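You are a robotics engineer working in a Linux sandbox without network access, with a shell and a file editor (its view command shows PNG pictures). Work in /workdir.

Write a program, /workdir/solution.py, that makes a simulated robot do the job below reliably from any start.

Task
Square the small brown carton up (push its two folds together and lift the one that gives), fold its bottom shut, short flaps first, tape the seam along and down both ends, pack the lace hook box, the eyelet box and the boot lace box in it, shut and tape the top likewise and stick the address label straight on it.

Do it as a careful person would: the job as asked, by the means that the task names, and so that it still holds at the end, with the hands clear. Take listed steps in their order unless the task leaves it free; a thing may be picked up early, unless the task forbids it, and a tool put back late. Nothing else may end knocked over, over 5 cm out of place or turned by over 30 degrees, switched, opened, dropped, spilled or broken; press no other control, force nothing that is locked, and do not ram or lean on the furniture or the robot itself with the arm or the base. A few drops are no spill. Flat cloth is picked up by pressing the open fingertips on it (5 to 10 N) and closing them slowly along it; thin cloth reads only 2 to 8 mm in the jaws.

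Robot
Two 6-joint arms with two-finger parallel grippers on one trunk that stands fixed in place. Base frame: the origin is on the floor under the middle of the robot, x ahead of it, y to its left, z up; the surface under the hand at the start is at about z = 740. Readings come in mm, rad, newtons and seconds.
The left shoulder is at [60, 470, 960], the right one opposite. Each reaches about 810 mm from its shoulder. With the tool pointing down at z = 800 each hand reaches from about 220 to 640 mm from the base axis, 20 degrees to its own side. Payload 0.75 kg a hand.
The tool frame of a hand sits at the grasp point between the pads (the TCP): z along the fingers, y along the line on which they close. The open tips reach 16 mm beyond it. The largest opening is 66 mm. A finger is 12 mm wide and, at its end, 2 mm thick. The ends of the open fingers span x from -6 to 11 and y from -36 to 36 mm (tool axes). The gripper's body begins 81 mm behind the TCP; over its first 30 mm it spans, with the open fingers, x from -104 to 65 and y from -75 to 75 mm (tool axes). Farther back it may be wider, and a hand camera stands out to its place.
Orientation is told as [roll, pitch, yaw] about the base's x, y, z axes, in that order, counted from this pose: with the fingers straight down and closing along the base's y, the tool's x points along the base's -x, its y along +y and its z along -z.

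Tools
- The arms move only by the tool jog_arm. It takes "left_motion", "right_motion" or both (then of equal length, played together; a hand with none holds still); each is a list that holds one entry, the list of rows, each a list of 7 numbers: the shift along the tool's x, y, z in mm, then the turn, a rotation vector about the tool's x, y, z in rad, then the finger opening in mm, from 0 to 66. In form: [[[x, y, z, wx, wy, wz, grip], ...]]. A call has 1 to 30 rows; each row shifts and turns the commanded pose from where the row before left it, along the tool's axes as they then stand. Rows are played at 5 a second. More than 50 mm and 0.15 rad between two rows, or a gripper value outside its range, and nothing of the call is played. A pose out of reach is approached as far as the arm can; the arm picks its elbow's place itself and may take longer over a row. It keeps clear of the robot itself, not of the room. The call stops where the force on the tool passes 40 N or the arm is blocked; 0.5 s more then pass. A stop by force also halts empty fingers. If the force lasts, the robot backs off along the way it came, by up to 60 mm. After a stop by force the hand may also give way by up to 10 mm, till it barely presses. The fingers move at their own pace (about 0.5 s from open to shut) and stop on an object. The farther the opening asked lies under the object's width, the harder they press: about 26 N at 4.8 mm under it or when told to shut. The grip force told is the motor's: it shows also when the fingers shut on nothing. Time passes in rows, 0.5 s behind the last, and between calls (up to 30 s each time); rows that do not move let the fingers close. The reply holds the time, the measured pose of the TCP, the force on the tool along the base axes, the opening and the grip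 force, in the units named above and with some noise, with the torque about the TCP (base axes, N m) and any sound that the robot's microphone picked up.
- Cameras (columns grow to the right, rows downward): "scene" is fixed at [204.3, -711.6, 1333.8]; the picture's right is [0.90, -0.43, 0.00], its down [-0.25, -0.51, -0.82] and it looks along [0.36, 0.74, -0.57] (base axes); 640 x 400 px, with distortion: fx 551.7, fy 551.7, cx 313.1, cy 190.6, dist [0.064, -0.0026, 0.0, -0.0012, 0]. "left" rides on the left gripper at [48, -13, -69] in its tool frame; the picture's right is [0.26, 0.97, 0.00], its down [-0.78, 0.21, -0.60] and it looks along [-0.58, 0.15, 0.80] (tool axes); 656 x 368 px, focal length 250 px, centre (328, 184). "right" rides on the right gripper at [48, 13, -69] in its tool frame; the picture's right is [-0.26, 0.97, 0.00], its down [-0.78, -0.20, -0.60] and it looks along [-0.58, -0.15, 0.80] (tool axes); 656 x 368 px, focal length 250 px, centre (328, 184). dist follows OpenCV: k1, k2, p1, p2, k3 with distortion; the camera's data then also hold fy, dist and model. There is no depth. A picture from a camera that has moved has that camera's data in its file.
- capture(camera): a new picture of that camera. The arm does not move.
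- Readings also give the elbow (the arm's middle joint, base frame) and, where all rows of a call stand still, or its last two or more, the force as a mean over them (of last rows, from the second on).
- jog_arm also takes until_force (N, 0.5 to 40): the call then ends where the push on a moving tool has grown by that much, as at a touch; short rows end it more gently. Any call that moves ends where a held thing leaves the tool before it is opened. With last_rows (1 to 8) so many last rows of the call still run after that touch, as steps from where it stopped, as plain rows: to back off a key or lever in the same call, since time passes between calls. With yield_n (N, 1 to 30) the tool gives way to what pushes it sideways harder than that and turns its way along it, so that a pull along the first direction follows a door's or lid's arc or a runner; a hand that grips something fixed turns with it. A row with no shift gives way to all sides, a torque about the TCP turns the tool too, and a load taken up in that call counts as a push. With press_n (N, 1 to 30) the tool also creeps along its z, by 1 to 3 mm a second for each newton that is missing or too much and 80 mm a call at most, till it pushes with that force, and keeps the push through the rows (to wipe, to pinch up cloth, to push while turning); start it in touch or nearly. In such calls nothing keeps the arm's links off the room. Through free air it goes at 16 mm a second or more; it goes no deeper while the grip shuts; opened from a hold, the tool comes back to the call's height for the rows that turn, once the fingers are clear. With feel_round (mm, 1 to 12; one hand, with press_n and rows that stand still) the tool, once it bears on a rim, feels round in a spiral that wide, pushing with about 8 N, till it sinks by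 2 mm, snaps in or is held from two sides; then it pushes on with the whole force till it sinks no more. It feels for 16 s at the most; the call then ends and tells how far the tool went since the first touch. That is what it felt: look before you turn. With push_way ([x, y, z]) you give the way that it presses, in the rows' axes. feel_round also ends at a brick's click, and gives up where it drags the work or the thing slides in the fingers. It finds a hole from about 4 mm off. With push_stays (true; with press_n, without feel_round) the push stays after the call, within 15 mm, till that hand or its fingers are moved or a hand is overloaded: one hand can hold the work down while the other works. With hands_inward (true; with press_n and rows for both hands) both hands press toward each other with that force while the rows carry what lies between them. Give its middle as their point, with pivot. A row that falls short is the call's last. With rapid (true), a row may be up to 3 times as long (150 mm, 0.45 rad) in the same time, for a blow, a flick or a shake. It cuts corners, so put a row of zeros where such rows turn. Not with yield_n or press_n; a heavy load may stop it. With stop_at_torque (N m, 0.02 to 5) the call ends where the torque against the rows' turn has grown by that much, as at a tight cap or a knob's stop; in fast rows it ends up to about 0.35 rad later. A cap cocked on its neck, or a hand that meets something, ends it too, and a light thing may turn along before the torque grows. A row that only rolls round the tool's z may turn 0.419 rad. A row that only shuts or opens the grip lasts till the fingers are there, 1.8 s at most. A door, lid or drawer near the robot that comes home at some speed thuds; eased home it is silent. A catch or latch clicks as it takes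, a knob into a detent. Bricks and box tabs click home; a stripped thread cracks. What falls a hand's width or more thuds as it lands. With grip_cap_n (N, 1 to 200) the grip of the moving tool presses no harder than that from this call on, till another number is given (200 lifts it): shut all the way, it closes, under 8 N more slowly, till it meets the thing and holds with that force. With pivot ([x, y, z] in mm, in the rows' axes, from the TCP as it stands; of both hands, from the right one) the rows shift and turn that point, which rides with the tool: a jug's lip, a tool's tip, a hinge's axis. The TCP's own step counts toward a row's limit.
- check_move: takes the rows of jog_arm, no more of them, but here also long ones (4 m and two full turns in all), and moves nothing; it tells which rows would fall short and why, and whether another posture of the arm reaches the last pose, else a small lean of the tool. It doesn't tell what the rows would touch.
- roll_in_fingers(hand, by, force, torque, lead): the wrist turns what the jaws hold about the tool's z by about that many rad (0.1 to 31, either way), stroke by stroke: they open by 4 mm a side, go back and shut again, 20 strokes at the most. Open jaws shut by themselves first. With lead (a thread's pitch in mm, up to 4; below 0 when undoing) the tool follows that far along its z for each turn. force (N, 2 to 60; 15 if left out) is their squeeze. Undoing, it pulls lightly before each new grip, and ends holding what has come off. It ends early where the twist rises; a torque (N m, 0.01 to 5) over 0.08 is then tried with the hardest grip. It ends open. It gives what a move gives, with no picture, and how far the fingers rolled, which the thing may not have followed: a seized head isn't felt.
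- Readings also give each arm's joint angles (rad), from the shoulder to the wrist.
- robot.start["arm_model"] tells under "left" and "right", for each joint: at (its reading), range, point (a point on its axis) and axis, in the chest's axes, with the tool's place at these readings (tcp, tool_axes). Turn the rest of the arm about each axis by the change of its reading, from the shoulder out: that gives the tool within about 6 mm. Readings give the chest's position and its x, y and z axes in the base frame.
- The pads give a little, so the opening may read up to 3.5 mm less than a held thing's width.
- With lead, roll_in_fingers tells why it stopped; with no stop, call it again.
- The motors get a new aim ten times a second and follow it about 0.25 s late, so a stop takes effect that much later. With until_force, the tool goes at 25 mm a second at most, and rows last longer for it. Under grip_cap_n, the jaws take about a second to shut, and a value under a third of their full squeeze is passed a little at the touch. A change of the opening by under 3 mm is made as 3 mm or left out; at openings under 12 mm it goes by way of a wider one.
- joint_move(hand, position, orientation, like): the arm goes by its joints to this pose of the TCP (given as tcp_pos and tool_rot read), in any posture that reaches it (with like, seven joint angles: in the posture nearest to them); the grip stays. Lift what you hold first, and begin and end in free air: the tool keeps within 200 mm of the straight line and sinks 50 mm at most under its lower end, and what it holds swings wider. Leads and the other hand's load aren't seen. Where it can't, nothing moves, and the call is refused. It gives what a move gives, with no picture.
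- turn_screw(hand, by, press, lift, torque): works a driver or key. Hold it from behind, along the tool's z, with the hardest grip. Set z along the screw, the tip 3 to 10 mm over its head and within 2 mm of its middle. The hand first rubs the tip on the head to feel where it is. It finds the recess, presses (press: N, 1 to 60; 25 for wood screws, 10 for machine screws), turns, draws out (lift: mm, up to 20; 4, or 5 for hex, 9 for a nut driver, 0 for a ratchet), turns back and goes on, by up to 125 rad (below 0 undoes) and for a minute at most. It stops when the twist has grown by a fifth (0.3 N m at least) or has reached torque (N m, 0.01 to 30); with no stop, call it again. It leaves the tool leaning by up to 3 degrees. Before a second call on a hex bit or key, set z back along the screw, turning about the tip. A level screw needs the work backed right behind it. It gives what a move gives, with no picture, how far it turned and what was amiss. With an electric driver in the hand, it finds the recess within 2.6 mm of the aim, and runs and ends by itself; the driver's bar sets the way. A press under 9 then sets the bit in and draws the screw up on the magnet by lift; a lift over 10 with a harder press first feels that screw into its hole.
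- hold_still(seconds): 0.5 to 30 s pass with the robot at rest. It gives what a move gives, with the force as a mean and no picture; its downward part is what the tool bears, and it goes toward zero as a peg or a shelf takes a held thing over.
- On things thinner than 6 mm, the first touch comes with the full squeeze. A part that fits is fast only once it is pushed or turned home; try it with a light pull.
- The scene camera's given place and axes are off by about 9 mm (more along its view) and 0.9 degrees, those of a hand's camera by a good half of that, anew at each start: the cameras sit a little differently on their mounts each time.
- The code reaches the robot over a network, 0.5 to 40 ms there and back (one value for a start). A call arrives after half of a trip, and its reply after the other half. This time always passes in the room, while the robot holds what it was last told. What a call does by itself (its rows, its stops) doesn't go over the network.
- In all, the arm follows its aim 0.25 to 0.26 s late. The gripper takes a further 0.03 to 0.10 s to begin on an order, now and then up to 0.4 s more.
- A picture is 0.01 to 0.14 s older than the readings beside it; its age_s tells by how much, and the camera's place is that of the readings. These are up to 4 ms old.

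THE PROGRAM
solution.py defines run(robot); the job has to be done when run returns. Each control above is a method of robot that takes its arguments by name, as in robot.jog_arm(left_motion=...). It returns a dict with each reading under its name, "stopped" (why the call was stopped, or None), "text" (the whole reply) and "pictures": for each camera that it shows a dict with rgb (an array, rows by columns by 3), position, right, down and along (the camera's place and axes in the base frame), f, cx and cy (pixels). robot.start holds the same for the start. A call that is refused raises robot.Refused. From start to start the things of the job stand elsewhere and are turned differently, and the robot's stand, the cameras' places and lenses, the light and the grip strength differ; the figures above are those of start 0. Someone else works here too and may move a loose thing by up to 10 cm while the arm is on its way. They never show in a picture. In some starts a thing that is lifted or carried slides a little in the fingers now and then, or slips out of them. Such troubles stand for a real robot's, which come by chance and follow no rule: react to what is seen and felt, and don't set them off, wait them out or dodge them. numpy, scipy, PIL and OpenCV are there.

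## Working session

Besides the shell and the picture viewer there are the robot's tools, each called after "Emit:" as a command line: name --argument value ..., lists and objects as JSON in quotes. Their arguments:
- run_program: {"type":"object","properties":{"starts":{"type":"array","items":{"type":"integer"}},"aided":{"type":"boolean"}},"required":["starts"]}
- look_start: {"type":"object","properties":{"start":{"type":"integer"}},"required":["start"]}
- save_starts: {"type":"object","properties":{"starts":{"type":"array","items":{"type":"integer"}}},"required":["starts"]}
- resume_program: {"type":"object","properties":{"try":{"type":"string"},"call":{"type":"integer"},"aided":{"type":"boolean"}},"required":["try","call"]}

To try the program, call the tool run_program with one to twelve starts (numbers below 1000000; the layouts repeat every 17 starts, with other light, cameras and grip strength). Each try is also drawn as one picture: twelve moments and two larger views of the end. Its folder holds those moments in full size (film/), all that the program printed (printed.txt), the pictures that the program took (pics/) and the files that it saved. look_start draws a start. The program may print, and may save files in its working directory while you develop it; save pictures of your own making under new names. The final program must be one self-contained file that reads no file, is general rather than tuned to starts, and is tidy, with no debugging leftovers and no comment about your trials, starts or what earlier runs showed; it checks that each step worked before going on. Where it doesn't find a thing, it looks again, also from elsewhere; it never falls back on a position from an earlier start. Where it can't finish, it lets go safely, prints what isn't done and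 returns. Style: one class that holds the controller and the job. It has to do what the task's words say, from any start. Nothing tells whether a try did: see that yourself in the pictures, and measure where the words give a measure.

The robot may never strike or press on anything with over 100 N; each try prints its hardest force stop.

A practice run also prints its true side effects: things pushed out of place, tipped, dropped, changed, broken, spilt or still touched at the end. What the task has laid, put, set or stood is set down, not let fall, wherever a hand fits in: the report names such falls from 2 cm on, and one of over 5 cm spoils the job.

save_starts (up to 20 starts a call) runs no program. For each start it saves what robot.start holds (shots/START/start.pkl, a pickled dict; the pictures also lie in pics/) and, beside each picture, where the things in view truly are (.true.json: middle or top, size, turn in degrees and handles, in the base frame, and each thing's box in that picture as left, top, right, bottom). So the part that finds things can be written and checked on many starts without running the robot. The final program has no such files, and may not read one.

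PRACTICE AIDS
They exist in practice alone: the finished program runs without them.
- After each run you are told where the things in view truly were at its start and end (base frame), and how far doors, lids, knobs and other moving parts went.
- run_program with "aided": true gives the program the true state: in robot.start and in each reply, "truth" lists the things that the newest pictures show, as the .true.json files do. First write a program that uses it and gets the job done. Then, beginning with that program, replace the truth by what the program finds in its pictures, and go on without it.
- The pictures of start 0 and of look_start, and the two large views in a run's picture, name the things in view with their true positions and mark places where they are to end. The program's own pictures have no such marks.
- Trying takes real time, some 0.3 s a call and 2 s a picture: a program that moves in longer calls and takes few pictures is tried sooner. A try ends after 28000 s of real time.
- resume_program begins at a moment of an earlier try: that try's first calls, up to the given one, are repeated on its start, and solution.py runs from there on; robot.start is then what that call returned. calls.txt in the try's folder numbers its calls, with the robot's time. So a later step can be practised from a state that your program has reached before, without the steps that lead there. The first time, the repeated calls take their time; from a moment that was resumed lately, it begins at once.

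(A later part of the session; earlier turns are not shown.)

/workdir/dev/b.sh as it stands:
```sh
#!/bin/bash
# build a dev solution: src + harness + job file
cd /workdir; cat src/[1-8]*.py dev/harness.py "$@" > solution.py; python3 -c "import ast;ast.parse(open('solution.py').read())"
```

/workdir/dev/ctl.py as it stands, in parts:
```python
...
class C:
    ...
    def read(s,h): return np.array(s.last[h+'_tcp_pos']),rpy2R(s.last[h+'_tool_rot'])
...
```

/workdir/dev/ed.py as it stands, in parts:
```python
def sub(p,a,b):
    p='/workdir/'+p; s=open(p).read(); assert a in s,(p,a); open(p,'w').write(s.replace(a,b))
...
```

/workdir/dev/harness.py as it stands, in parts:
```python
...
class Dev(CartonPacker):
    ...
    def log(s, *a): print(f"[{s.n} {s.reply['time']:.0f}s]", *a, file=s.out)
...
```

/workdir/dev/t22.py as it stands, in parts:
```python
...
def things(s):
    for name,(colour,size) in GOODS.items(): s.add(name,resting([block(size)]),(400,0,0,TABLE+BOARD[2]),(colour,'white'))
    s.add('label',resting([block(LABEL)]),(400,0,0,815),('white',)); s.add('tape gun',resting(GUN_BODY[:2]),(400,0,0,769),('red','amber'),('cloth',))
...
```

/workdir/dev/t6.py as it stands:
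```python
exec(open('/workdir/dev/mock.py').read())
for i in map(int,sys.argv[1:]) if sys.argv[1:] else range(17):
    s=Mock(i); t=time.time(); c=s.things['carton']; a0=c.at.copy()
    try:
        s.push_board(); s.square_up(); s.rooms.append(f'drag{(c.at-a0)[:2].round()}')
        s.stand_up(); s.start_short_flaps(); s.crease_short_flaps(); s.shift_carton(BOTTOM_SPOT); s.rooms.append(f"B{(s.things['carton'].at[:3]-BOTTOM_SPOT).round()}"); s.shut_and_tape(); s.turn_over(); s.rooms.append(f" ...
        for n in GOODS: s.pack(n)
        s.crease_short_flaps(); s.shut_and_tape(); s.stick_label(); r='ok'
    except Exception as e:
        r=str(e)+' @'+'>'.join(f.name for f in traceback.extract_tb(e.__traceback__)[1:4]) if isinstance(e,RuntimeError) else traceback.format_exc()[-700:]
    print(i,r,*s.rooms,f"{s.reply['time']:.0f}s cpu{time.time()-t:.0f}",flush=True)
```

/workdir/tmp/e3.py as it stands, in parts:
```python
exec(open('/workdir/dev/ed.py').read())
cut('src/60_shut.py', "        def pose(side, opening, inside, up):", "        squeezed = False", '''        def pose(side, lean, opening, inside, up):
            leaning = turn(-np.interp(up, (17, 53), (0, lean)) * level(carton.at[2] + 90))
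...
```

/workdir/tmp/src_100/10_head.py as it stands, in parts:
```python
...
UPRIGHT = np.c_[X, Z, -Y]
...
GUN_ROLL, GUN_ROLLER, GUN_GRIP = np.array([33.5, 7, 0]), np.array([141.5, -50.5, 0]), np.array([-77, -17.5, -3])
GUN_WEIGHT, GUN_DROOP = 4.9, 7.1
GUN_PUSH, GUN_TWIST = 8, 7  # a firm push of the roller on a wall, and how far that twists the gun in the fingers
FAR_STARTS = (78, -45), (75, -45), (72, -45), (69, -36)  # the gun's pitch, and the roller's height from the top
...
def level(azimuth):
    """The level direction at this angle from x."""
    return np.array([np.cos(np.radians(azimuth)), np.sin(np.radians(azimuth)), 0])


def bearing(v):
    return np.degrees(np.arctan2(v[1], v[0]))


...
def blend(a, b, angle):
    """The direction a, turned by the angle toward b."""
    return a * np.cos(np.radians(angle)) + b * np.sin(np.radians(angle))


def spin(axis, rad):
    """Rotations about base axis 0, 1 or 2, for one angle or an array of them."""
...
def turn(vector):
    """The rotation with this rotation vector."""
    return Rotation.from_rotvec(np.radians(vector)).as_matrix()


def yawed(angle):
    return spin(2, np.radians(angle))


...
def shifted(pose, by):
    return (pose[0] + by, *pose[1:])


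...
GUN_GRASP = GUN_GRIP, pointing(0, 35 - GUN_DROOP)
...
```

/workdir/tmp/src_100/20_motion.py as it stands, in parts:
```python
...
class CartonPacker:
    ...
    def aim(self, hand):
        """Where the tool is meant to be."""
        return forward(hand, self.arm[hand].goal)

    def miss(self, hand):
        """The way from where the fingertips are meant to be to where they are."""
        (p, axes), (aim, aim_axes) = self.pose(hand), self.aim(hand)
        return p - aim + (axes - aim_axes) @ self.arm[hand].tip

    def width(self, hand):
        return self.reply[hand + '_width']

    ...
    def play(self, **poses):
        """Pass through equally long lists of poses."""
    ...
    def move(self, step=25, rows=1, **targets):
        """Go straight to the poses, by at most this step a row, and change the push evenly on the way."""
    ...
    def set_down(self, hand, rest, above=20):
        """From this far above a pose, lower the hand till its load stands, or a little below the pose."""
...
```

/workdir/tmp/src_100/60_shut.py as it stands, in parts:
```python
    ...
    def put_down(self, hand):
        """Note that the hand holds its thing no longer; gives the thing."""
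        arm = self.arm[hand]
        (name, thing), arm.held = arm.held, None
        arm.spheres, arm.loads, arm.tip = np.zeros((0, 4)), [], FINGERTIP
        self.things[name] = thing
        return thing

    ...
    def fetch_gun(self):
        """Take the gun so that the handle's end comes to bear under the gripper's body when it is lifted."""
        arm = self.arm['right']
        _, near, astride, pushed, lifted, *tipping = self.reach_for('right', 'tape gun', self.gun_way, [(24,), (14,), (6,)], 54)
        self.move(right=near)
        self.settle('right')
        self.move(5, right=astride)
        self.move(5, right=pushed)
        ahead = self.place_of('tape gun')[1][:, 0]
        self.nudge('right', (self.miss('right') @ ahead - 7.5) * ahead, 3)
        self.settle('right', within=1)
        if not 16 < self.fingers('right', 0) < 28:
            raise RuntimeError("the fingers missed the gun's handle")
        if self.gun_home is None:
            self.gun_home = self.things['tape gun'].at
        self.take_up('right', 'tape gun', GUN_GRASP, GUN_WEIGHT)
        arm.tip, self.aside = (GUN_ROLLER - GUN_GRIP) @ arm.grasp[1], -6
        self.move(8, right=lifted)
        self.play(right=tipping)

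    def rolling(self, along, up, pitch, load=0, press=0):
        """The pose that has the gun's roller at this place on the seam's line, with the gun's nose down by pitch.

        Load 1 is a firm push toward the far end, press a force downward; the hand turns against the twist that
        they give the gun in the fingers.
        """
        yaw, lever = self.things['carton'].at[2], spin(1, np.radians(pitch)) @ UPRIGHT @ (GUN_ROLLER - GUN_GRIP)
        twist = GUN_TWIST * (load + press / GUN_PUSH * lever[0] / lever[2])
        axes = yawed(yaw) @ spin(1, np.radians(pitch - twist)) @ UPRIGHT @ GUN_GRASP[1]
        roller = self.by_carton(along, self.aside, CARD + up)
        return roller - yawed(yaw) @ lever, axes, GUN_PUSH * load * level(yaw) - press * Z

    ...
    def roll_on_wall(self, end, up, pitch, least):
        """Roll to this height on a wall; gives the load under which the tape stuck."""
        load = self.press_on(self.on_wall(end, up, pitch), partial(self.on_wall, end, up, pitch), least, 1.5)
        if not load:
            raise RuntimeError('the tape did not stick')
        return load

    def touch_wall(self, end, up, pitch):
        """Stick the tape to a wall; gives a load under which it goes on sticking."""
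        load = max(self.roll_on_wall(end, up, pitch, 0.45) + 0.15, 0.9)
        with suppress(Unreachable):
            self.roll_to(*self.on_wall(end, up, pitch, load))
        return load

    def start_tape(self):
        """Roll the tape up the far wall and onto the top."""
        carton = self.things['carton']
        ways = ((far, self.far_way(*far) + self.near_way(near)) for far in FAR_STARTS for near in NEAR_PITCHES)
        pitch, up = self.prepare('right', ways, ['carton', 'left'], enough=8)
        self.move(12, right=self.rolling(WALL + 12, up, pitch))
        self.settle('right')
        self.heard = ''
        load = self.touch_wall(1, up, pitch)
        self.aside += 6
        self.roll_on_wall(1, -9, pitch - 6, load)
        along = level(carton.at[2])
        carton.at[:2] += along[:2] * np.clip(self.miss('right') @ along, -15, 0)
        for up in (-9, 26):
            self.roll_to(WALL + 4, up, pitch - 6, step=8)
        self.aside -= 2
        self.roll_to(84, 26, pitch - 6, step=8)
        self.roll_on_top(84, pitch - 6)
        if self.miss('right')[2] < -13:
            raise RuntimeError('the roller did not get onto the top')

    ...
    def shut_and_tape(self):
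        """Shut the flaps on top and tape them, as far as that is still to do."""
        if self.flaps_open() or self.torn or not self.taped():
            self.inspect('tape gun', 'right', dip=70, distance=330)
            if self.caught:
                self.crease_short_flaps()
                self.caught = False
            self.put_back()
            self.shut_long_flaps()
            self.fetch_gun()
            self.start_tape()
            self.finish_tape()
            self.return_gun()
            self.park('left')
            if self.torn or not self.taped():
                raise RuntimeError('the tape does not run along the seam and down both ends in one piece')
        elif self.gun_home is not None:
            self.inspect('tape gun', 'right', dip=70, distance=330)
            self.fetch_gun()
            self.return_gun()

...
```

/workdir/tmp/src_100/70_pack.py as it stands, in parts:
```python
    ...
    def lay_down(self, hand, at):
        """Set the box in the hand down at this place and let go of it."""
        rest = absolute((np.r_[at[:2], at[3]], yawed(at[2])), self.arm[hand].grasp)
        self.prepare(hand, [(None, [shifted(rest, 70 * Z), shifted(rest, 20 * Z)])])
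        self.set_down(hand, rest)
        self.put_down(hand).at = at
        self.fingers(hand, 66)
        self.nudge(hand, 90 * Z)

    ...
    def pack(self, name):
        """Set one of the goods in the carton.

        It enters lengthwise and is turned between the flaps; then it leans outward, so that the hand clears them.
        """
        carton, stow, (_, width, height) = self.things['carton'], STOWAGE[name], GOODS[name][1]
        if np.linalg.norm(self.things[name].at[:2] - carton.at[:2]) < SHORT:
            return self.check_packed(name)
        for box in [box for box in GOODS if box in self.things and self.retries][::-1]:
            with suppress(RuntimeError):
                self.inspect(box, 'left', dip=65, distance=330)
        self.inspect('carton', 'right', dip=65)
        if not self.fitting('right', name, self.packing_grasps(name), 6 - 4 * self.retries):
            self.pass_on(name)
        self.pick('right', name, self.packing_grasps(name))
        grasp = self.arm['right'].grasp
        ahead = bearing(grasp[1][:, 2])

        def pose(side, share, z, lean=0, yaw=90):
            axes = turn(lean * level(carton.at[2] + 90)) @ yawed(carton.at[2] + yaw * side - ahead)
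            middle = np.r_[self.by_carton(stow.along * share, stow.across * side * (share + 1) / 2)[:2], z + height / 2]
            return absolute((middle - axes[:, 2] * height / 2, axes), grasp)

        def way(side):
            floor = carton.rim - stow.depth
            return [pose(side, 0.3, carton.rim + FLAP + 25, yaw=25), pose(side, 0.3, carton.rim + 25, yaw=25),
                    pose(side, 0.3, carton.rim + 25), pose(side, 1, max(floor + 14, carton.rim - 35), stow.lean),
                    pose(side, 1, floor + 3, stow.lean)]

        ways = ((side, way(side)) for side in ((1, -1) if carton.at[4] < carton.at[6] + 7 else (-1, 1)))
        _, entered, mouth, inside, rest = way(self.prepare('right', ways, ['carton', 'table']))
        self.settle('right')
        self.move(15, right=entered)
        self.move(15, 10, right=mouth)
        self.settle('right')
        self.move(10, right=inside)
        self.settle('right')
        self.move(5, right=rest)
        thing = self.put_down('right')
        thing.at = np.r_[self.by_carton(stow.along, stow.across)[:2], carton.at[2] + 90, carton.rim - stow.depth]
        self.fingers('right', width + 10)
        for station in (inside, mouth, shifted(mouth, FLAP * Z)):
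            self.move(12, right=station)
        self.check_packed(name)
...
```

```bash
cd /workdir; for r in 096 097 098 099 100; do python3 dev/t18.py $r; done > tmp/t18all.txt; python3 - <<'E'
import re,collections
far=collections.Counter(); near=collections.Counter(); out=[]
for l in open('/workdir/tmp/t18all.txt'):
    parts=re.split(r'\[(-?\d+) d(-?\d+)\]',l)
    if len(parts)<4: continue
    for k,c in ((1,far),(4,near)):
        if len(parts)>k+2:
            toks=parts[k+2].split(); n=0; lat=[]
            for t in toks:
                if '/' not in t: break
                lat.append(int(t.split('/')[0])); n+=1
            c[n]+=1
            if n>=4: out.append((l.split()[0],'far' if k==1 else 'near',parts[k],n,lat))
print(sorted(far.items())); print(sorted(near.items()))
for o in out: print(*o)
E
sed -n 140,345p src/10_head.py | grep -n "GUN_" 
```

```text
[(0, 70), (1, 8), (2, 4), (3, 4), (4, 4), (5, 2), (8, 4), (11, 1), (26, 1), (27, 2)]
[(0, 28), (1, 20), (2, 16), (3, 6), (4, 1), (7, 1), (8, 1), (11, 8), (17, 3), (27, 1)]
170 far 2 26 [4, 2, 3, 1, 0, 0, 7, 21, 22, 25, 1, -1, 2, -14, -14, -12, 48, 51, 54, 24, 23, 19, 32, 40, 42, 15]
174 near 21 7 [20, 21, 22, 22, 22, 23, 25]
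174 near 18 11 [18, 17, 18, 18, 18, 21, 24, 34, 31, 33, 9]
174 far 0 11 [17, 17, 17, 18, 15, 15, 14, 28, 26, 24, -2]
177 far -9 4 [1, 0, 1, 2]
182 near 22 11 [19, 20, 19, 20, 20, 21, 22, 34, 40, 29, 11]
188 near -21 17 [-21, -24, -23, -24, -34, -34, -30, -18, -19, -16, -42, -47, -45, -60, -64, -63, 0]
188 near -12 8 [-14, -15, -15, -14, -13, -13, -16, -3]
189 near 12 11 [16, 16, 16, 17, 17, 18, 24, 38, 31, 32, 4]
190 far 9 4 [1, 2, 2, 1]
193 near 20 11 [21, 23, 22, 23, 23, 23, 23, 36, 40, 37, 13]
193 far 12 27 [66, 67, 68, 66, 65, 63, 68, 82, 96, 92, 66, 71, 71, 54, 57, 57, 119, 120, 118, 88, 97, 95, 108, 107, 107, 78, 82]
194 far -0 5 [2, 2, 2, 2, 0]
195 near 19 11 [17, 17, 17, 17, 17, 17, 14, 27, 30, 29, 3]
198 near 16 11 [16, 15, 15, 14, 17, 16, 15, 29, 28, 33, 7]
204 far -4 4 [-3, -5, -4, -2]
207 near 10 4 [18, 18, 17, 18]
207 near -23 17 [-20, -19, -19, -19, -19, -22, -21, -9, -14, -10, -34, -40, -36, -51, -59, -54, 8]
208 far 3 27 [9, 7, 7, 7, -2, -1, 0, 11, 16, 17, -10, -7, -11, -26, -22, -22, 37, 42, 39, 11, 11, 10, 22, 24, 24, -2, 1]
210 far -3 5 [33, 32, 32, 28, 18]
210 near 27 11 [29, 27, 26, 22, 22, 20, 26, 37, 34, 34, 12]
213 far -16 8 [-17, -17, -17, -15, -17, -19, -16, -4]
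213 far -20 8 [-18, -18, -18, -18, -21, -21, -22, -9]
213 near -10 17 [-13, -16, -16, -30, -33, -36, -34, -21, -27, -23, -48, -53, -51, -65, -74, -68, -5]
215 far 7 4 [9, 9, 9, 10]
217 far -14 8 [-14, -17, -16, -15, -18, -18, -19, -5]
217 near -14 11 [-16, -17, -17, -30, -38, -38, -35, -20, -27, -22, -47]
217 far -13 8 [-13, -15, -15, -15, -18, -20, -17, -4]
217 near -78 27 [-79, -81, -80, -81, -83, -85, -80, -65, -69, -67, -91, -98, -95, -108, -114, -108, -48, -55, -52, -81, -87, -80, -66, -74, -68, -93, -98]
204:GUN_GRASP = GUN_GRIP, pointing(0, 35 - GUN_DROOP)
205:GUN_BODY = [brick((-153.5, -27.5, -16), (-26, -10, 14)), drum(GUN_ROLL, 52.5, -24, 24),
```

```bash
cd /workdir; python3 - <<'E'
import glob,re,collections
n=0; slips=[]
for f in sorted(glob.glob('runs/09[2-9]_*/log.txt')+glob.glob('runs/100_*/log.txt')):
    t=open(f).read()
    if '===== pack0' not in t: continue
    n+=1
    tr=[l for l in t.split('\n') if 'TROUBLE' in l and 'left the tool' in l]
    tl=collections.OrderedDict()
    for m in re.finditer(r'measure (\w+ \w+(?: box)?) .*TRUE \[([^\]]*)\] (\S+) tilt (\d+)',t):
        if 'box' in m.group(1) and int(m.group(4))>8: tl[m.group(1)]=(m.group(2),m.group(4))
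    if tr or tl: print(f.split('/')[1],[re.sub(r'.*TROUBLE (\w+).*@(.*)',r'\1:\2',l)[:50] for l in tr],dict(tl), 'END' if 'label' in t.split('=====')[-1][:10] else 'STOP')
print(n)
E
```

```text
095_start157 ['tape2:shut_and_tape>return_gun'] {} STOP
097_start170 [] {'boot lace box': ('361.0, -167.0, 837.0', '62')} STOP
097_start177 [] {'boot lace box': ('336.0, -157.0, 838.0', '90')} STOP
097_start181 ['tape1:shut_and_tape>fetch_gun', 'pack1:pack>pass_on>pick>nudge>move', 'pack1:pack>pass_on>pick>nudge>move'] {} STOP
098_start187 ['pack1:pack>prepare>travel'] {} END
098_start189 ['pack1:pack>pass_on>pick>nudge>move'] {} END
098_start190 ['tape1:shut_and_tape>fetch_gun', 'pack0:pack>pick>nudge>move'] {} END
099_start199 ['pack2:pack>prepare>travel'] {} STOP
099_start202 [] {'boot lace box': ('351.0, -189.0, 796.0', '10')} END
100_start212 ['pack1:pack>pick>nudge>move'] {'boot lace box': ('362.0, -181.0, 796.0', '9')} END
100_start216 [] {'boot lace box': ('343.0, -190.0, 796.0', '10')} END
100_start217 ['pack0:pack>prepare>travel'] {} END
100_start219 ['tape2:shut_and_tape>return_gun'] {} END
100_start220 ['tape1:shut_and_tape>return_gun'] {} END
100_start221 [] {'boot lace box': ('364.0, -184.0, 796.0', '9')} END
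65
```

```bash
cd /workdir; cat src/30_vision.py | sed -n 1,216p | grep -n "def \|GOODS" ; sed -n '/def scan/,/^    def [a-z_]*(/p' src/30_vision.py; sed -n '/def open_ground/,/^    def [a-z_]*(/p' src/30_vision.py; grep -n "GOODS\[" src/*.py | cut -c1-160
```

```text
4:    def snap(self, camera):
29:    def lens(self, view):
39:    def project(view, lens, points):
44:    def evidence(view, colours):
51:            def nearness(names):
67:    def outlines(self, view, lens, parts):
82:    def silhouette(view, outlines):
89:    def share(self, views, colours, parts):
95:    def edges(self, view, colours, parts, reach):
127:    def slips(self, edges, parts):
132:    def align(self, views, colours, shape, guess, spread, reaches):
137:        def residuals(values):
150:    def climb(self, views, colours, shape, guess, spread):
154:        def cover(at):
173:    def plan_view(self, views, colours, z):
180:    def scan(self, views, thing):
198:    def measure(self, views, thing, guess):
204:    def vantage(self, hand, target, azimuth, dip, distance, roll=0):
209:    def peek(self, hand, target, azimuth, dip, distance):
    def scan(self, views, thing):
        """Search the table for the place and yaw at which a thing that shows all the marking colours fits best."""
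        z = min(np.vstack(thing.shape(thing.at))[:, 2].max() - 3, TABLE + 80)
        seen, cells = self.plan_view(views, thing.colours, z)
        marked = [np.maximum(self.plan_view(views, (mark,), z)[0], 0) for mark in thing.marks]
        best = -np.inf, thing.at
        for yaw in thing.yaws:
            inside = np.zeros((121, 121), np.uint8)
            for part in thing.shape(np.r_[0, 0, yaw, thing.at[3:]]):
                cv2.fillConvexPoly(inside, cv2.convexHull(np.round(part[:, 1::-1] / 5 + 60).astype(np.int32)), 1)
            near = cv2.dilate(inside, np.ones((7, 7), np.uint8))
            match = cv2.filter2D(seen, -1, 1.5 * inside - 0.5 * near, borderType=cv2.BORDER_CONSTANT)
            for mark in marked:
                match *= np.minimum(1, cv2.filter2D(mark, -1, near / (0.15 * inside.sum())))
            if match.max() > best[0]:
                best = match.max(), np.r_[cells.reshape(-1, 3)[match.argmax(), :2], yaw, thing.at[3:]]
        return best[1]

    def measure(self, views, thing, guess):
src/40_survey.py:56:        for base, size in [('board', BOARD), *((box, GOODS[box][1]) for box in GOODS if box != name and box in self.things)]:
src/70_pack.py:6:        return level(heading) * beyond + Z * (GOODS[name][1][2] - depth), pointing(heading, dip)
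src/70_pack.py:19:        if not -6 < self.fingers(hand, 0) - GOODS[name][1][1] < 3:
src/70_pack.py:41:        spots += [(self.things[base].at + [0, 0, 0, GOODS[base][1][2]], base) for base in GOODS
src/70_pack.py:75:        carton, stow, (_, width, height) = self.things['carton'], STOWAGE[name], GOODS[name][1]
```

```bash
cd /workdir; python3 - <<'E'
exec(open('/workdir/dev/ed.py').read())
sub('src/10_head.py',"GUN_PUSH, GUN_TWIST = 8, 7","GUN_LEAN = 2.5  # toward the side to which the handle's end, under the gripper's body, keeps it from swinging\nGUN_PUSH, GUN_TWIST = 8, 7")
sub('src/60_shut.py',"""        yaw, lever = self.things['carton'].at[2], spin(1, np.radians(pitch)) @ UPRIGHT @ (GUN_ROLLER - GUN_GRIP)
        twist""","""        yaw, leaning = self.things['carton'].at[2], UPRIGHT @ turn(GUN_LEAN * Y)
        lever = turn(pitch * Y) @ leaning @ (GUN_ROLLER - GUN_GRIP)
        twist""")
sub('src/60_shut.py',"axes = yawed(yaw) @ spin(1, np.radians(pitch - twist)) @ UPRIGHT @ GUN_GRASP[1]","axes = yawed(yaw) @ turn((pitch - twist) * Y) @ leaning @ GUN_GRASP[1]")
sub('src/60_shut.py',"arm.tip, self.aside = (GUN_ROLLER - GUN_GRIP) @ arm.grasp[1], -6","arm.tip, self.aside = (GUN_ROLLER - GUN_GRIP) @ arm.grasp[1], np.clip(self.aside / 2, -9, 9) - 2")
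sub('src/60_shut.py',"        self.aside -= 2\n","        self.aside -= 4\n")
sub('src/60_shut.py',"load = max(self.roll_on_wall(end, up, pitch, 0.45) + 0.15, 0.9)","load = np.interp(self.roll_on_wall(end, up, pitch, 0.45), (0.75, 1.5), (0.9, 1.5))")
sub('src/60_shut.py',"elif self.gun_home is not None:","elif self.gun_home is not None and self.retries < 3:")
sub('src/70_pack.py','''        """Set the box in the hand down at this place and let go of it."""
''','''        """Set the box in the hand down at this place and let go of it.

        If it has swung down in the fingers, it meets the table early and is laid flat by an arc over its lower end.
        """
''')
sub('src/70_pack.py',"""        self.set_down(hand, rest)
        self.put_down(hand).at = at
""","""        with suppress(RuntimeError):
            self.set_down(hand, rest)
        height, ahead = self.aim(hand)[0][2] - rest[0][2], level(bearing(rest[1][:, 2]))
        if height > 25 and self.width(hand) > 12:
            self.play(**{hand: [shifted(rest, (height - 3) * blend(Z, 1.5 * ahead, a)) for a in range(0, 91, 5)]})
        self.put_down(hand).at = at
""")
sub('src/70_pack.py',"""        self.move(15, right=entered)
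""","""        self.move(15, right=entered)
        if self.miss('right')[2] > 7.5:
            raise RuntimeError(f'the {name} has met a flap')
""")
E
grep -n "def cut" -B8 -A8 dev/ed.py | head -30; (dev/mall.sh > tmp/mall.txt 2>&1 &) ; python3 dev/ends.py 100 212 213 215 216 217 218
```

```text
1-def sub(p,a,b):
2-    p='/workdir/'+p; s=open(p).read(); assert a in s,(p,a); open(p,'w').write(s.replace(a,b))
3:def cut(p,a,b,new):
4-    p='/workdir/'+p; s=open(p).read(); i=s.index(a); j=s.index(b,i) if b else len(s); open(p,'w').write(s[:i]+new+s[j:])
```

View /workdir/tmp/v.png

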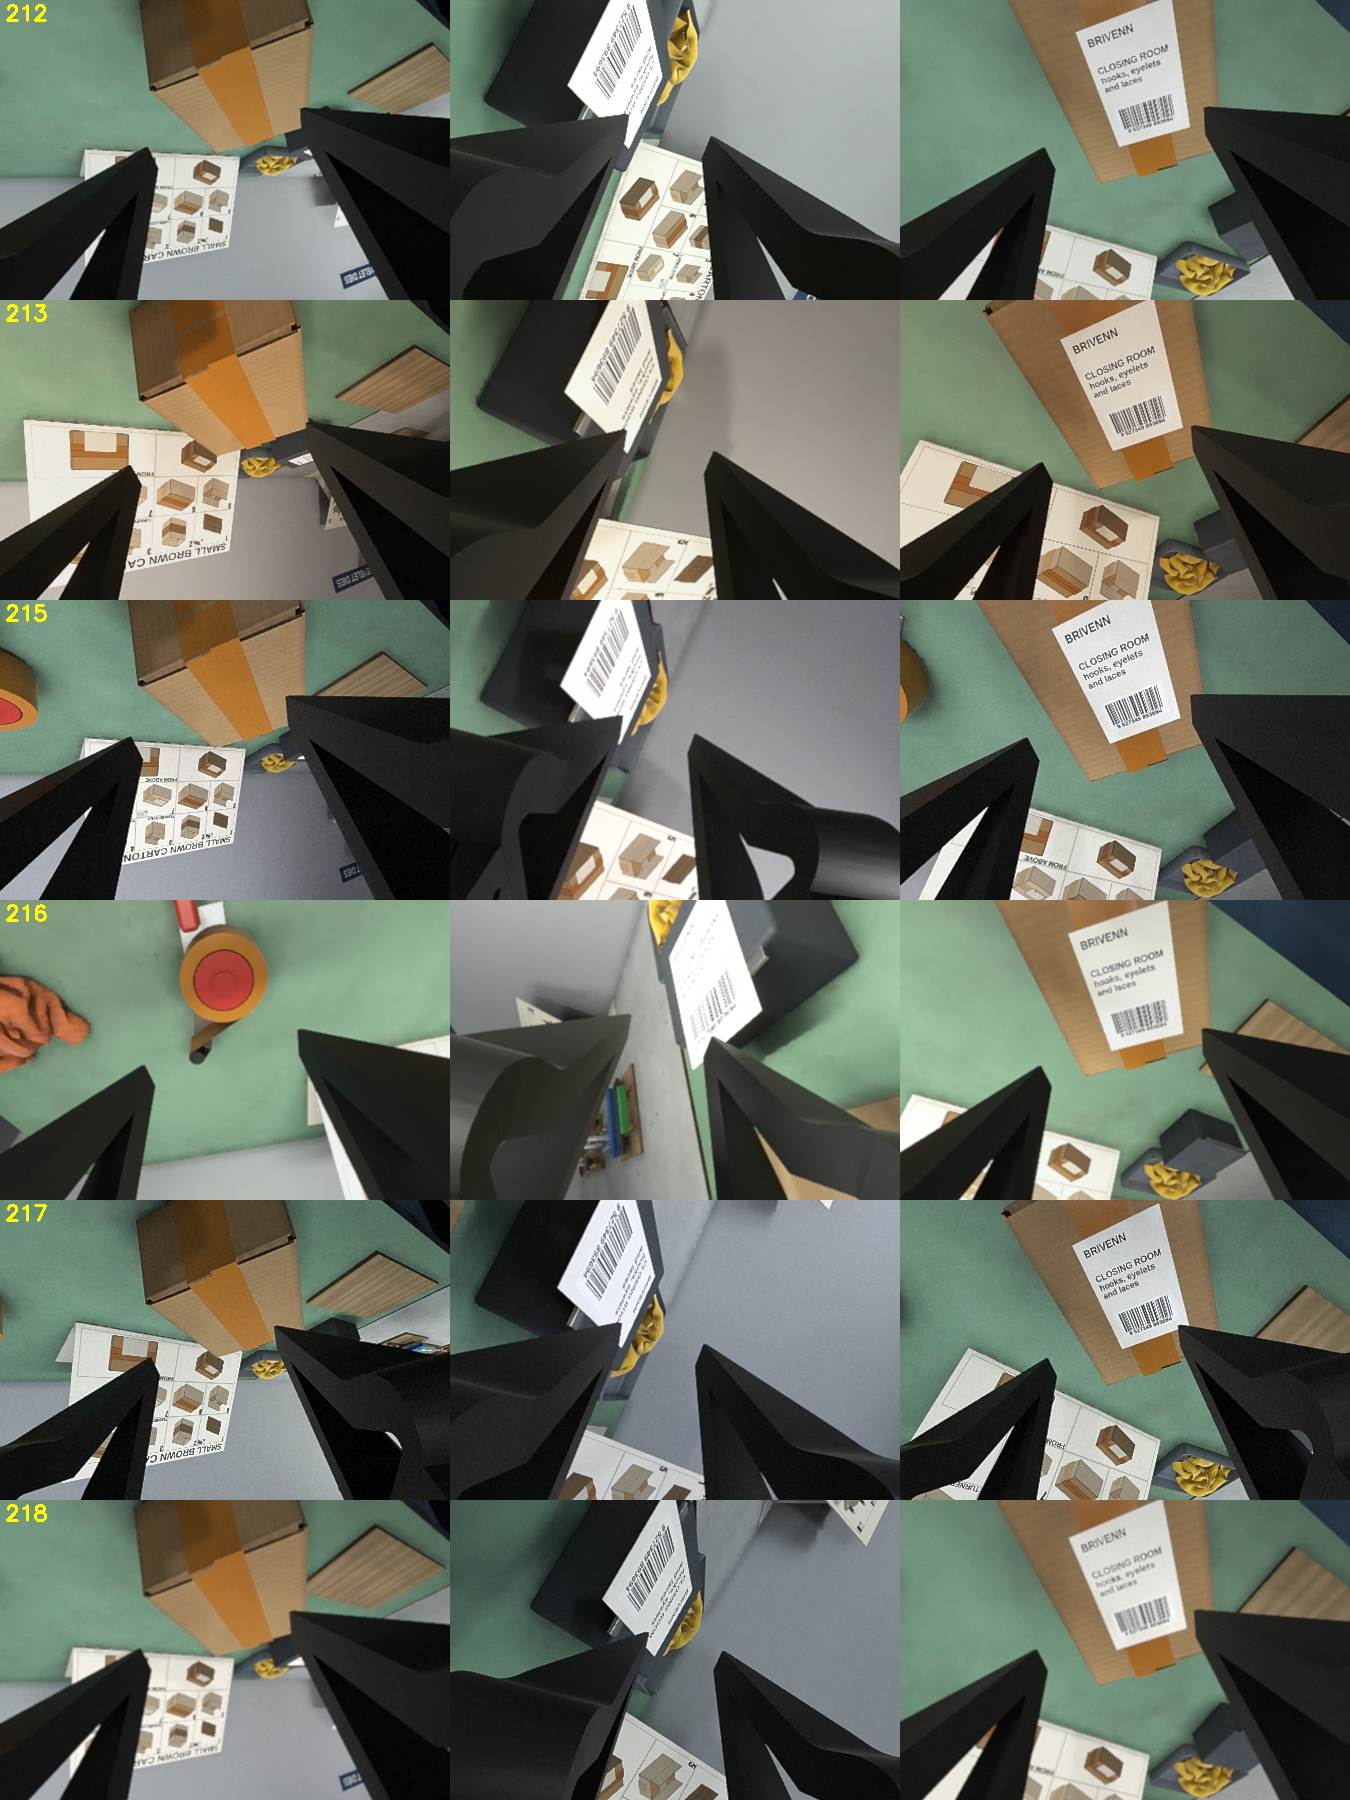

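```bash
cd /workdir; python3 - <<'E'
import glob,re,numpy as np
rows=[]
for f in sorted(glob.glob('runs/09[6-9]_*/log.txt')+glob.glob('runs/100_*/log.txt')):
    cur=None
    for l in open(f):
        if '.start_tape' in l or '.roll_on' in l or '.finish_tape' in l or '.touch_wall' in l:
            m=re.search(r'R tip.* w([\d.]+) g([\d.]+).*turned\[([^\]]*)\]',l)
            if m:
                if cur is None: cur=dict(f=f.split('/')[1],w0=float(m.group(1)),g=float(m.group(2)),t0=np.array(m.group(3).split(),float),lost='',wm=0); rows.append(cur)
                cur['w1']=float(m.group(1)); cur['t1']=np.array(m.group(3).split(),float); cur['wm']=max(cur['wm'],cur['w1'])
        if 'TROUBLE' in l and cur is not None and 'left the tool' in l: cur['lost']=l.split('@')[-1].strip()[-20:]
        if '=====' in l: cur=None
rows.sort(key=lambda r:r['w1']-r['w0'])
print(len(rows))
for r in rows:
    if r['lost'] or r['w1']-r['w0']>0.5 or abs(r['t1'][2])>4.5: print(r['f'],'g',r['g'],'w0',r['w0'],'dw %.1f max %.1f'%(r['w1']-r['w0'],r['wm']-r['w0']),r['t0'],r['t1'],r['lost'])
E
cat tmp/mall.txt | tail -20 | cut -c1-150
```

```text
100
098_start191 g 33.1 w0 21.6 dw 0.8 max 1.6 [-1.7  3.8 -0.2] [-1.6  3.5 -5.4] 
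099_start200 g 33.5 w0 21.8 dw 0.9 max 1.9 [ 0.2  2.1 -0.6] [ 0.7  1.6 -6.1] 
099_start206 g 27.8 w0 22.0 dw 1.0 max 1.8 [-3.4  4.8 -1.8] [-1.2  4.7 -6.6] 
098_start190 g 32.4 w0 21.7 dw 1.1 max 1.8 [-0.9  1.9 -1.8] [ 0.4  2.7 -5.9] 
099_start202 g 33.4 w0 21.7 dw 1.1 max 1.9 [ 2.4  3.4 -0.8] [ 2.1  2.3 -7.2] 
100_start221 g 33.3 w0 22.0 dw 1.1 max 1.8 [-0.5 -1.2 -2.1] [ 0.6  0.5 -6.6] 
097_start181 g 26.3 w0 22.0 dw 1.2 max 2.5 [-1.   2.  -2.7] [ 0.3  1.8 -6.6] 
097_start182 g 33.1 w0 21.8 dw 1.2 max 1.8 [-0.7  2.   0.2] [ 0.9  0.9 -6.2] 
098_start187 g 32.5 w0 21.8 dw 1.2 max 1.9 [-0.5  0.3 -0.9] [ 1.3  1.1 -6.9] 
098_start188 g 24.3 w0 21.8 dw 1.2 max 3.0 [-0.  -3.  -0.8] [  4.7 -11.5  -6.8] 
098_start193 g 33.0 w0 21.6 dw 1.2 max 1.6 [-2.1  3.5 -1.3] [ 1.6 14.9  6.6] 
099_start200 g 33.2 w0 21.8 dw 1.2 max 1.9 [-1.7  0.5 -0.6] [ 1.5 -0.3 -6.5] 
100_start219 g 33.1 w0 21.7 dw 1.2 max 1.9 [ 0.6  3.1 -0. ] [ 1.3  1.7 -6.8] _and_tape>return_gun
097_start186 g 33.1 w0 21.6 dw 1.3 max 2.2 [-0.2  1.1 -0.9] [ 1.3  0.1 -6.5] 
097_start185 g 33.3 w0 21.7 dw 1.3 max 2.1 [ 0.3  1.3 -0.8] [ 1.8  1.1 -6.5] 
097_start182 g 32.2 w0 21.8 dw 1.4 max 2.0 [-0.4 -0.1 -0.5] [ 1.2 -0.  -6.2] 
098_start195 g 29.8 w0 21.8 dw 1.4 max 2.0 [ 1.8 -0.2 -0.8] [ 1.1 -1.  -7.4] 
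098_start196 g 32.8 w0 21.8 dw 1.4 max 2.0 [-0.4  2.  -0.7] [ 2.3  1.2 -7.2] 
098_start196 g 32.7 w0 21.8 dw 1.4 max 2.0 [-1.9 -0.6 -0.1] [ 1.3 -1.9 -7.5] 
099_start201 g 33.3 w0 21.8 dw 1.4 max 1.8 [-2.1  0.6 -0.4] [ 2.  -1.2 -6.6] 
099_start206 g 27.8 w0 21.6 dw 1.4 max 2.2 [-3.3  2.1  0.4] [ 0.1  1.3 -6.8] 
099_start208 g 33.0 w0 21.8 dw 1.4 max 2.6 [-1.2  2.4 -0.6] [1.2 6.8 7.9] 
100_start216 g 30.1 w0 21.6 dw 1.4 max 2.0 [ 1.8  2.7 -2.2] [ 1.4  2.8 -6.2] 
098_start192 g 32.8 w0 21.6 dw 1.5 max 1.9 [-1.6 -0.4 -0.4] [ 1.8 -0.5 -6.7] 
098_start197 g 33.1 w0 21.7 dw 1.5 max 2.0 [ 2.8 -1.3 -0.6] [ 3.7 -3.  -7.5] 
100_start219 g 33.3 w0 21.7 dw 1.5 max 1.9 [-0.4  2.2  0.3] [ 1.3  1.2 -6.4] 
100_start220 g 32.6 w0 21.7 dw 1.5 max 1.9 [-1.2 -0.8 -0.5] [ 1.2 -1.  -6.2] 
097_start175 g 33.3 w0 21.6 dw 1.6 max 2.0 [ 0.1 -1.  -0.1] [ 1.2 -1.2 -6.4] 
097_start183 g 24.9 w0 21.8 dw 1.6 max 2.4 [-1.3 -0.1 -1.1] [ 0.8  2.2 -6.9] 
098_start189 g 33.0 w0 21.6 dw 1.6 max 2.1 [-1.7  0.8  0. ] [ 0.9  0.3 -7.3] 
098_start189 g 32.8 w0 21.6 dw 1.6 max 2.1 [-0.7  1.3 -0.3] [ 1.2  0.2 -6.9] 
098_start191 g 32.7 w0 21.6 dw 1.6 max 2.4 [0.1 0.3 0.3] [ 1.3 -0.5 -6.7] 
098_start193 g 33.0 w0 21.6 dw 1.6 max 2.0 [-1.3  3.  -0.9] [ 1.4  2.3 -6.4] 
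099_start209 g 33.2 w0 21.6 dw 1.6 max 1.8 [-0.9 -0.9 -1. ] [ 0.8  1.9 -6.5] 
100_start216 g 29.9 w0 21.6 dw 1.6 max 2.2 [ 2.1  1.2 -0.7] [ 2.5  0.1 -6.9] 
096_start153 g 32.7 w0 21.8 dw 1.7 max 2.0 [-1.   0.1 -0.8] [ 1.7 -0.7 -7.1] 
097_start171 g 26.2 w0 21.7 dw 1.7 max 2.2 [ 0.4 -2.3 -0.3] [ 8.1 -6.6 -6.7] 
097_start181 g 26.2 w0 21.8 dw 1.7 max 2.2 [-1.4  2.6 -0.2] [ 3.8  0.8 -7.4] 
097_start183 g 25.4 w0 22.1 dw 1.7 max 2.2 [ 0.6  2.1 -2.6] [ 3.  -0.1 -7.7] 
098_start190 g 33.3 w0 21.7 dw 1.7 max 2.0 [-1.4 -0.3 -0.2] [ 2.1 -0.3 -6.7] 
098_start192 g 32.6 w0 21.6 dw 1.7 max 1.9 [-0.3 -0.8 -0. ] [ 2.3 -1.4 -7.1] 
098_start195 g 29.1 w0 21.8 dw 1.7 max 2.0 [ 1.4  0.9 -0.4] [ 3.2 -0.7 -7.2] 
099_start202 g 33.1 w0 21.6 dw 1.7 max 2.0 [ 1.2  1.7 -1. ] [ 3.1  0.  -7.5] 
100_start211 g 33.4 w0 21.7 dw 1.7 max 1.9 [ 0.4  2.  -0.2] [ 2.6  1.4 -6.8] 
100_start212 g 21.3 w0 22.1 dw 1.7 max 3.1 [-1.5  2.3 -2.7] [ 4.7 -1.1 -7.7] 
100_start220 g 33.2 w0 21.7 dw 1.7 max 2.1 [-0.7  0.1 -0.1] [ 2.7 -1.2 -6.8] _and_tape>return_gun
100_start221 g 32.6 w0 21.8 dw 1.7 max 2.0 [-1.   0.1 -0.5] [ 2.3 -0.8 -7.1] 
099_start209 g 33.5 w0 21.6 dw 1.8 max 2.0 [-1.6  1.4 -0.3] [ 3.3  0.2 -6.6] 
100_start217 g 31.9 w0 21.6 dw 1.8 max 2.2 [ 0.4 -1.2 -1.7] [ 4.4 -0.5 -7.6] 
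100_start217 g 31.6 w0 21.6 dw 1.8 max 2.4 [-0.3 -1.7 -0.5] [ 8.1 -5.1 -6.5] 
099_start201 g 32.9 w0 21.8 dw 1.8 max 1.8 [-0.6  0.5 -0. ] [ 2.6 -1.4 -7. ] 
097_start170 g 32.4 w0 21.6 dw 1.9 max 2.2 [ 0.1  0.2 -0.6] [ 3.4  0.1 -7.8] 
098_start187 g 32.9 w0 21.8 dw 1.9 max 1.9 [ 0.2  0.1 -0.4] [ 4.  -0.9 -7.2] 
098_start194 g 21.5 w0 21.8 dw 1.9 max 2.8 [-1.7  1.6 -0.8] [ 3.5 -1.  -7.1] 
099_start204 g 24.5 w0 21.6 dw 1.9 max 1.9 [-1.1  0.5 -0.5] [-3.8 -0.8  7.1] 
100_start213 g 32.7 w0 21.6 dw 1.9 max 3.0 [ 1.  -1.5 -0.7] [ 6.7 -7.8 -7.9] 
100_start213 g 32.6 w0 21.6 dw 1.9 max 3.0 [-1.5 -1.7 -0.9] [  8.6 -17.5  -8.3] 
100_start215 g 21.8 w0 21.8 dw 1.9 max 2.3 [-0.9 -0.2 -0.2] [ 4.3 -2.8 -7.5] 
097_start174 g 32.9 w0 21.7 dw 1.9 max 2.2 [ 0.3  1.2 -0.5] [ 2.8  0.2 -7.5] 
097_start174 g 33.2 w0 21.7 dw 1.9 max 2.2 [-1.6  0.3 -0.2] [ 1.9 -0.5 -6.8] 
097_start174 g 33.1 w0 21.7 dw 1.9 max 1.9 [-1.2  0.6 -0.4] [ 1.7 -0.2 -6.9] 
097_start174 g 33.2 w0 21.7 dw 1.9 max 3.0 [-2.1  0.7 -0.1] [ 6.9 -3.2 -6.8] 
098_start198 g 27.0 w0 21.7 dw 1.9 max 3.1 [-1.7  1.7 -0.6] [ 2.5  0.4 -7.4] 
098_start198 g 26.9 w0 21.7 dw 1.9 max 2.2 [ 0.2 -1.1 -0.6] [ 2.  -2.  -7.2] 
099_start205 g 33.1 w0 21.7 dw 1.9 max 2.1 [-0.7  0.2  0.2] [ 1.7 -1.2 -7. ] 
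099_start199 g 26.2 w0 21.6 dw 2.0 max 2.4 [-0.8  0.4 -0.5] [ 2.9 -1.5 -6.7] 
100_start222 g 26.5 w0 21.8 dw 2.0 max 2.3 [-2.1 -0.8 -0.7] [ 6.1 -3.9 -7.5] 
099_start207 g 23.0 w0 21.8 dw 2.1 max 4.2 [ 1.3  0.5 -1.1] [ 6.1  2.6 -7.9] 
100_start222 g 26.9 w0 21.8 dw 2.1 max 2.5 [-1.  -1.  -0.6] [ 8.2 -3.7 -7.4] 
097_start180 g 25.5 w0 21.7 dw 2.1 max 3.0 [-0.2  0.1 -1.1] [ 6.4 -2.8 -7.4] 
098_start194 g 22.1 w0 21.8 dw 2.2 max 6.0 [-0.7  0.4 -0.8] [11.  -4.9 -7.8] 
099_start203 g 25.4 w0 21.6 dw 2.2 max 2.4 [ 0.5  1.  -0.9] [ 4.8 -1.4 -7.8] 
099_start203 g 24.5 w0 21.6 dw 2.2 max 2.4 [ 0.2 -0.3 -0.4] [ 3.7 -2.2 -7.8] 
097_start177 g 28.9 w0 21.6 dw 2.4 max 3.6 [ 0.4 -0.8 -1.3] [11.5 -4.3 -8. ] 
099_start204 g 23.6 w0 21.6 dw 2.4 max 3.0 [-0.1  1.1 -0.8] [ 3.7 -0.5 -7.8] 
097_start171 g 25.7 w0 21.7 dw 2.4 max 2.8 [-0.9 -1.6 -0.3] [ 9.1 -4.8 -7.7] 
100_start214 g 21.3 w0 21.9 dw 2.4 max 4.0 [-0.9  0.3 -1.5] [11.5 -5.2 -7.7] pe>return_gun>travel
100_start218 g 22.7 w0 21.7 dw 2.5 max 3.1 [ 1.1  0.8 -1.3] [ 6.1 -2.7 -8.1] 
099_start210 g 23.7 w0 21.8 dw 2.6 max 5.0 [ 1.  -0.1 -1. ] [11.4 -6.4 -8.4] 
100_start212 g 20.7 w0 21.8 dw 2.6 max 4.0 [-0.6  1.1 -1.3] [ 9.6 -4.5 -8.3] 
100_start215 g 22.1 w0 21.8 dw 2.6 max 4.1 [-1.2  2.6 -0.7] [ 5.7 -0.8 -8.3] 
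098_start188 g 25.1 w0 21.8 dw 2.7 max 3.5 [ 0.9 -0.  -0.7] [10.  -4.  -8.6] 
097_start184 g 21.2 w0 22.0 dw 2.8 max 3.2 [-0.3  1.1 -1. ] [11.5 -5.4 -8.3] 
099_start207 g 23.3 w0 21.8 dw 3.0 max 7.4 [-1.   1.5 -1. ] [11.2 -5.4 -8.5] 
100_start218 g 22.7 w0 21.7 dw 3.1 max 3.4 [-0.2  1.  -0.9] [10.4 -4.4 -8.7] 
```

```bash
cd /workdir; sleep 45; cat tmp/mall.txt | tail -22 | cut -c1-170; cat dev/mall.sh
```

```text
#!/bin/bash
cd /workdir; (python3 dev/t6.py 0 2 4 6 8 10 12 14 16 > tmp/m1.txt &  python3 dev/t6.py 1 3 5 7 9 11 13 15 > tmp/m2.txt; wait); cat tmp/m1.txt tmp/m2.txt | sort -n | cut -c1-${W:-330}
```

```bash
cd /workdir; head -12 dev/t6.py | cut -c1-200; sleep 75; cat tmp/mall.txt | tail -22 | cut -c1-170
```

```text
exec(open('/workdir/dev/mock.py').read())
for i in map(int,sys.argv[1:]) if sys.argv[1:] else range(17):
    s=Mock(i); t=time.time(); c=s.things['carton']; a0=c.at.copy()
    try:
        s.push_board(); s.square_up(); s.rooms.append(f'drag{(c.at-a0)[:2].round()}')
        s.stand_up(); s.start_short_flaps(); s.crease_short_flaps(); s.shift_carton(BOTTOM_SPOT); s.rooms.append(f"B{(s.things['carton'].at[:3]-BOTTOM_SPOT).round()}"); s.shut_and_tape(); s.turn_over(
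        for n in GOODS: s.pack(n)
        s.crease_short_flaps(); s.shut_and_tape(); s.stick_label(); r='ok'
    except Exception as e:
        r=str(e)+' @'+'>'.join(f.name for f in traceback.extract_tb(e.__traceback__)[1:4]) if isinstance(e,RuntimeError) else traceback.format_exc()[-700:]
    print(i,r,*s.rooms,f"{s.reply['time']:.0f}s cpu{time.time()-t:.0f}",flush=True)
0 ok drag[-45. -27.] B[10. 30.  4.] U[ 389. -150.   25.] T[0. 0. 0.] P[300.   0.   0. 740.] P[300.   0.   0. 740.] P[300.   0.   0. 740.] 1146s cpu14
1 ok drag[-12.   3.] B[0. 0. 0.] U[ 379. -170.   29.] T[0. 0. 0.] P[300.   0.   0. 740.] P[300.   0.   0. 740.] P[300.   0.   0. 740.] 1136s cpu12
2 ok drag[ -7. -18.] B[0. 0. 0.] U[ 369. -180.   25.] T[0. 0. 0.] P[300.   0.   0. 740.] P[300.   0.   0. 740.] P[300.   0.   0. 740.] 1127s cpu14
3 ok drag[-25.  37.] B[0. 0. 0.] U[ 369. -180.   25.] T[0. 0. 0.] P[300.   0.   0. 740.] P[300.   0.   0. 740.] P[300.   0.   0. 740.] 1221s cpu13
4 ok drag[-11.   1.] B[0. 0. 0.] U[ 369. -230.   25.] T[0. 0. 0.] P[300.   0.   0. 749.] P[300.   0.   0. 749.] 1201s cpu24
5 ok drag[-0. -1.] B[0. 0. 0.] U[ 389. -210.   25.] T[0. 0. 0.] P[327.  33.   4. 779.] P[327.  33.   4. 779.] 1080s cpu13
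6 ok drag[-6. 27.] B[0. 0. 0.] U[ 369. -180.   25.] T[0. 0. 0.] P[300.   0.   0. 740.] P[300.   0.   0. 740.] P[300.   0.   0. 740.] 1164s cpu11
7 ok drag[-10. -30.] B[0. 0. 0.] U[ 379. -170.   29.] T[0. 0. 0.] P[300.   0.   0. 740.] P[300.   0.   0. 740.] P[300.   0.   0. 740.] 1211s cpu13
8 ok drag[ 0. -1.] B[0. 0. 0.] U[ 369. -180.   25.] T[0. 0. 0.] P[300.   0.   0. 740.] P[300.   0.   0. 740.] P[300.   0.   0. 740.] 1180s cpu10
9 ok drag[-18.  20.] B[0. 0. 0.] U[ 369. -180.   25.] T[0. 0. 0.] P[300.   0.   0. 740.] P[300.   0.   0. 740.] P[300.   0.   0. 740.] 1194s cpu13
10 ok drag[ 20. -17.] B[0. 0. 0.] U[ 369. -220.   25.] T[0. 0. 0.] P[327.  26.  -1. 779.] P[327.  26.  -1. 779.] 1114s cpu16
11 ok drag[-3.  9.] B[20. 20.  4.] turn_over:r2(tape gun#12/s27@39/40) U[ 389. -160.   25.] T[0. 0. 0.] P[300.   0.   0. 740.] P[300.   0.   0. 740.] P[300.   0.   0. 740
12 ok drag[-38. -11.] B[0. 0. 0.] U[ 369. -180.   25.] T[0. 0. 0.] P[393.  49.   0. 779.] P[393.  49.   0. 779.] P[360.  40.   0. 749.] 1133s cpu10
13 ok drag[-10. -33.] B[0. 0. 0.] U[ 379. -170.   29.] T[0. 0. 0.] P[300.   0.   0. 740.] P[345.  80.   1. 779.] P[300.  80.   0. 749.] 1140s cpu15
14 ok drag[-0. -1.] B[0. 0. 0.] U[ 359. -220.   25.] T[0. 0. 0.] P[300.  20.   0. 749.] P[300.  20.   0. 749.] 1156s cpu16
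15 ok drag[-52.  53.] B[0. 0. 0.] U[ 369. -180.   25.] T[0. 0. 0.] P[320.   0.   0. 740.] P[320.   0.   0. 740.] P[320.  20.   0. 740.] 1219s cpu13
16 ok drag[-52.  21.] B[ 10. -20.   0.] U[ 369. -200.   25.] T[-50. -20.   4.] P[376.  51.  13. 781.] face_flaps:l3(mast#2/s3@2/9) 1094s cpu16
```

```bash
cd /workdir; cp -r src tmp/src_101; cat tmp/stop; dev/b.sh dev/j3.py; python3 -c "import ast;ast.parse(open('solution.py').read())"
```

```text
none
```

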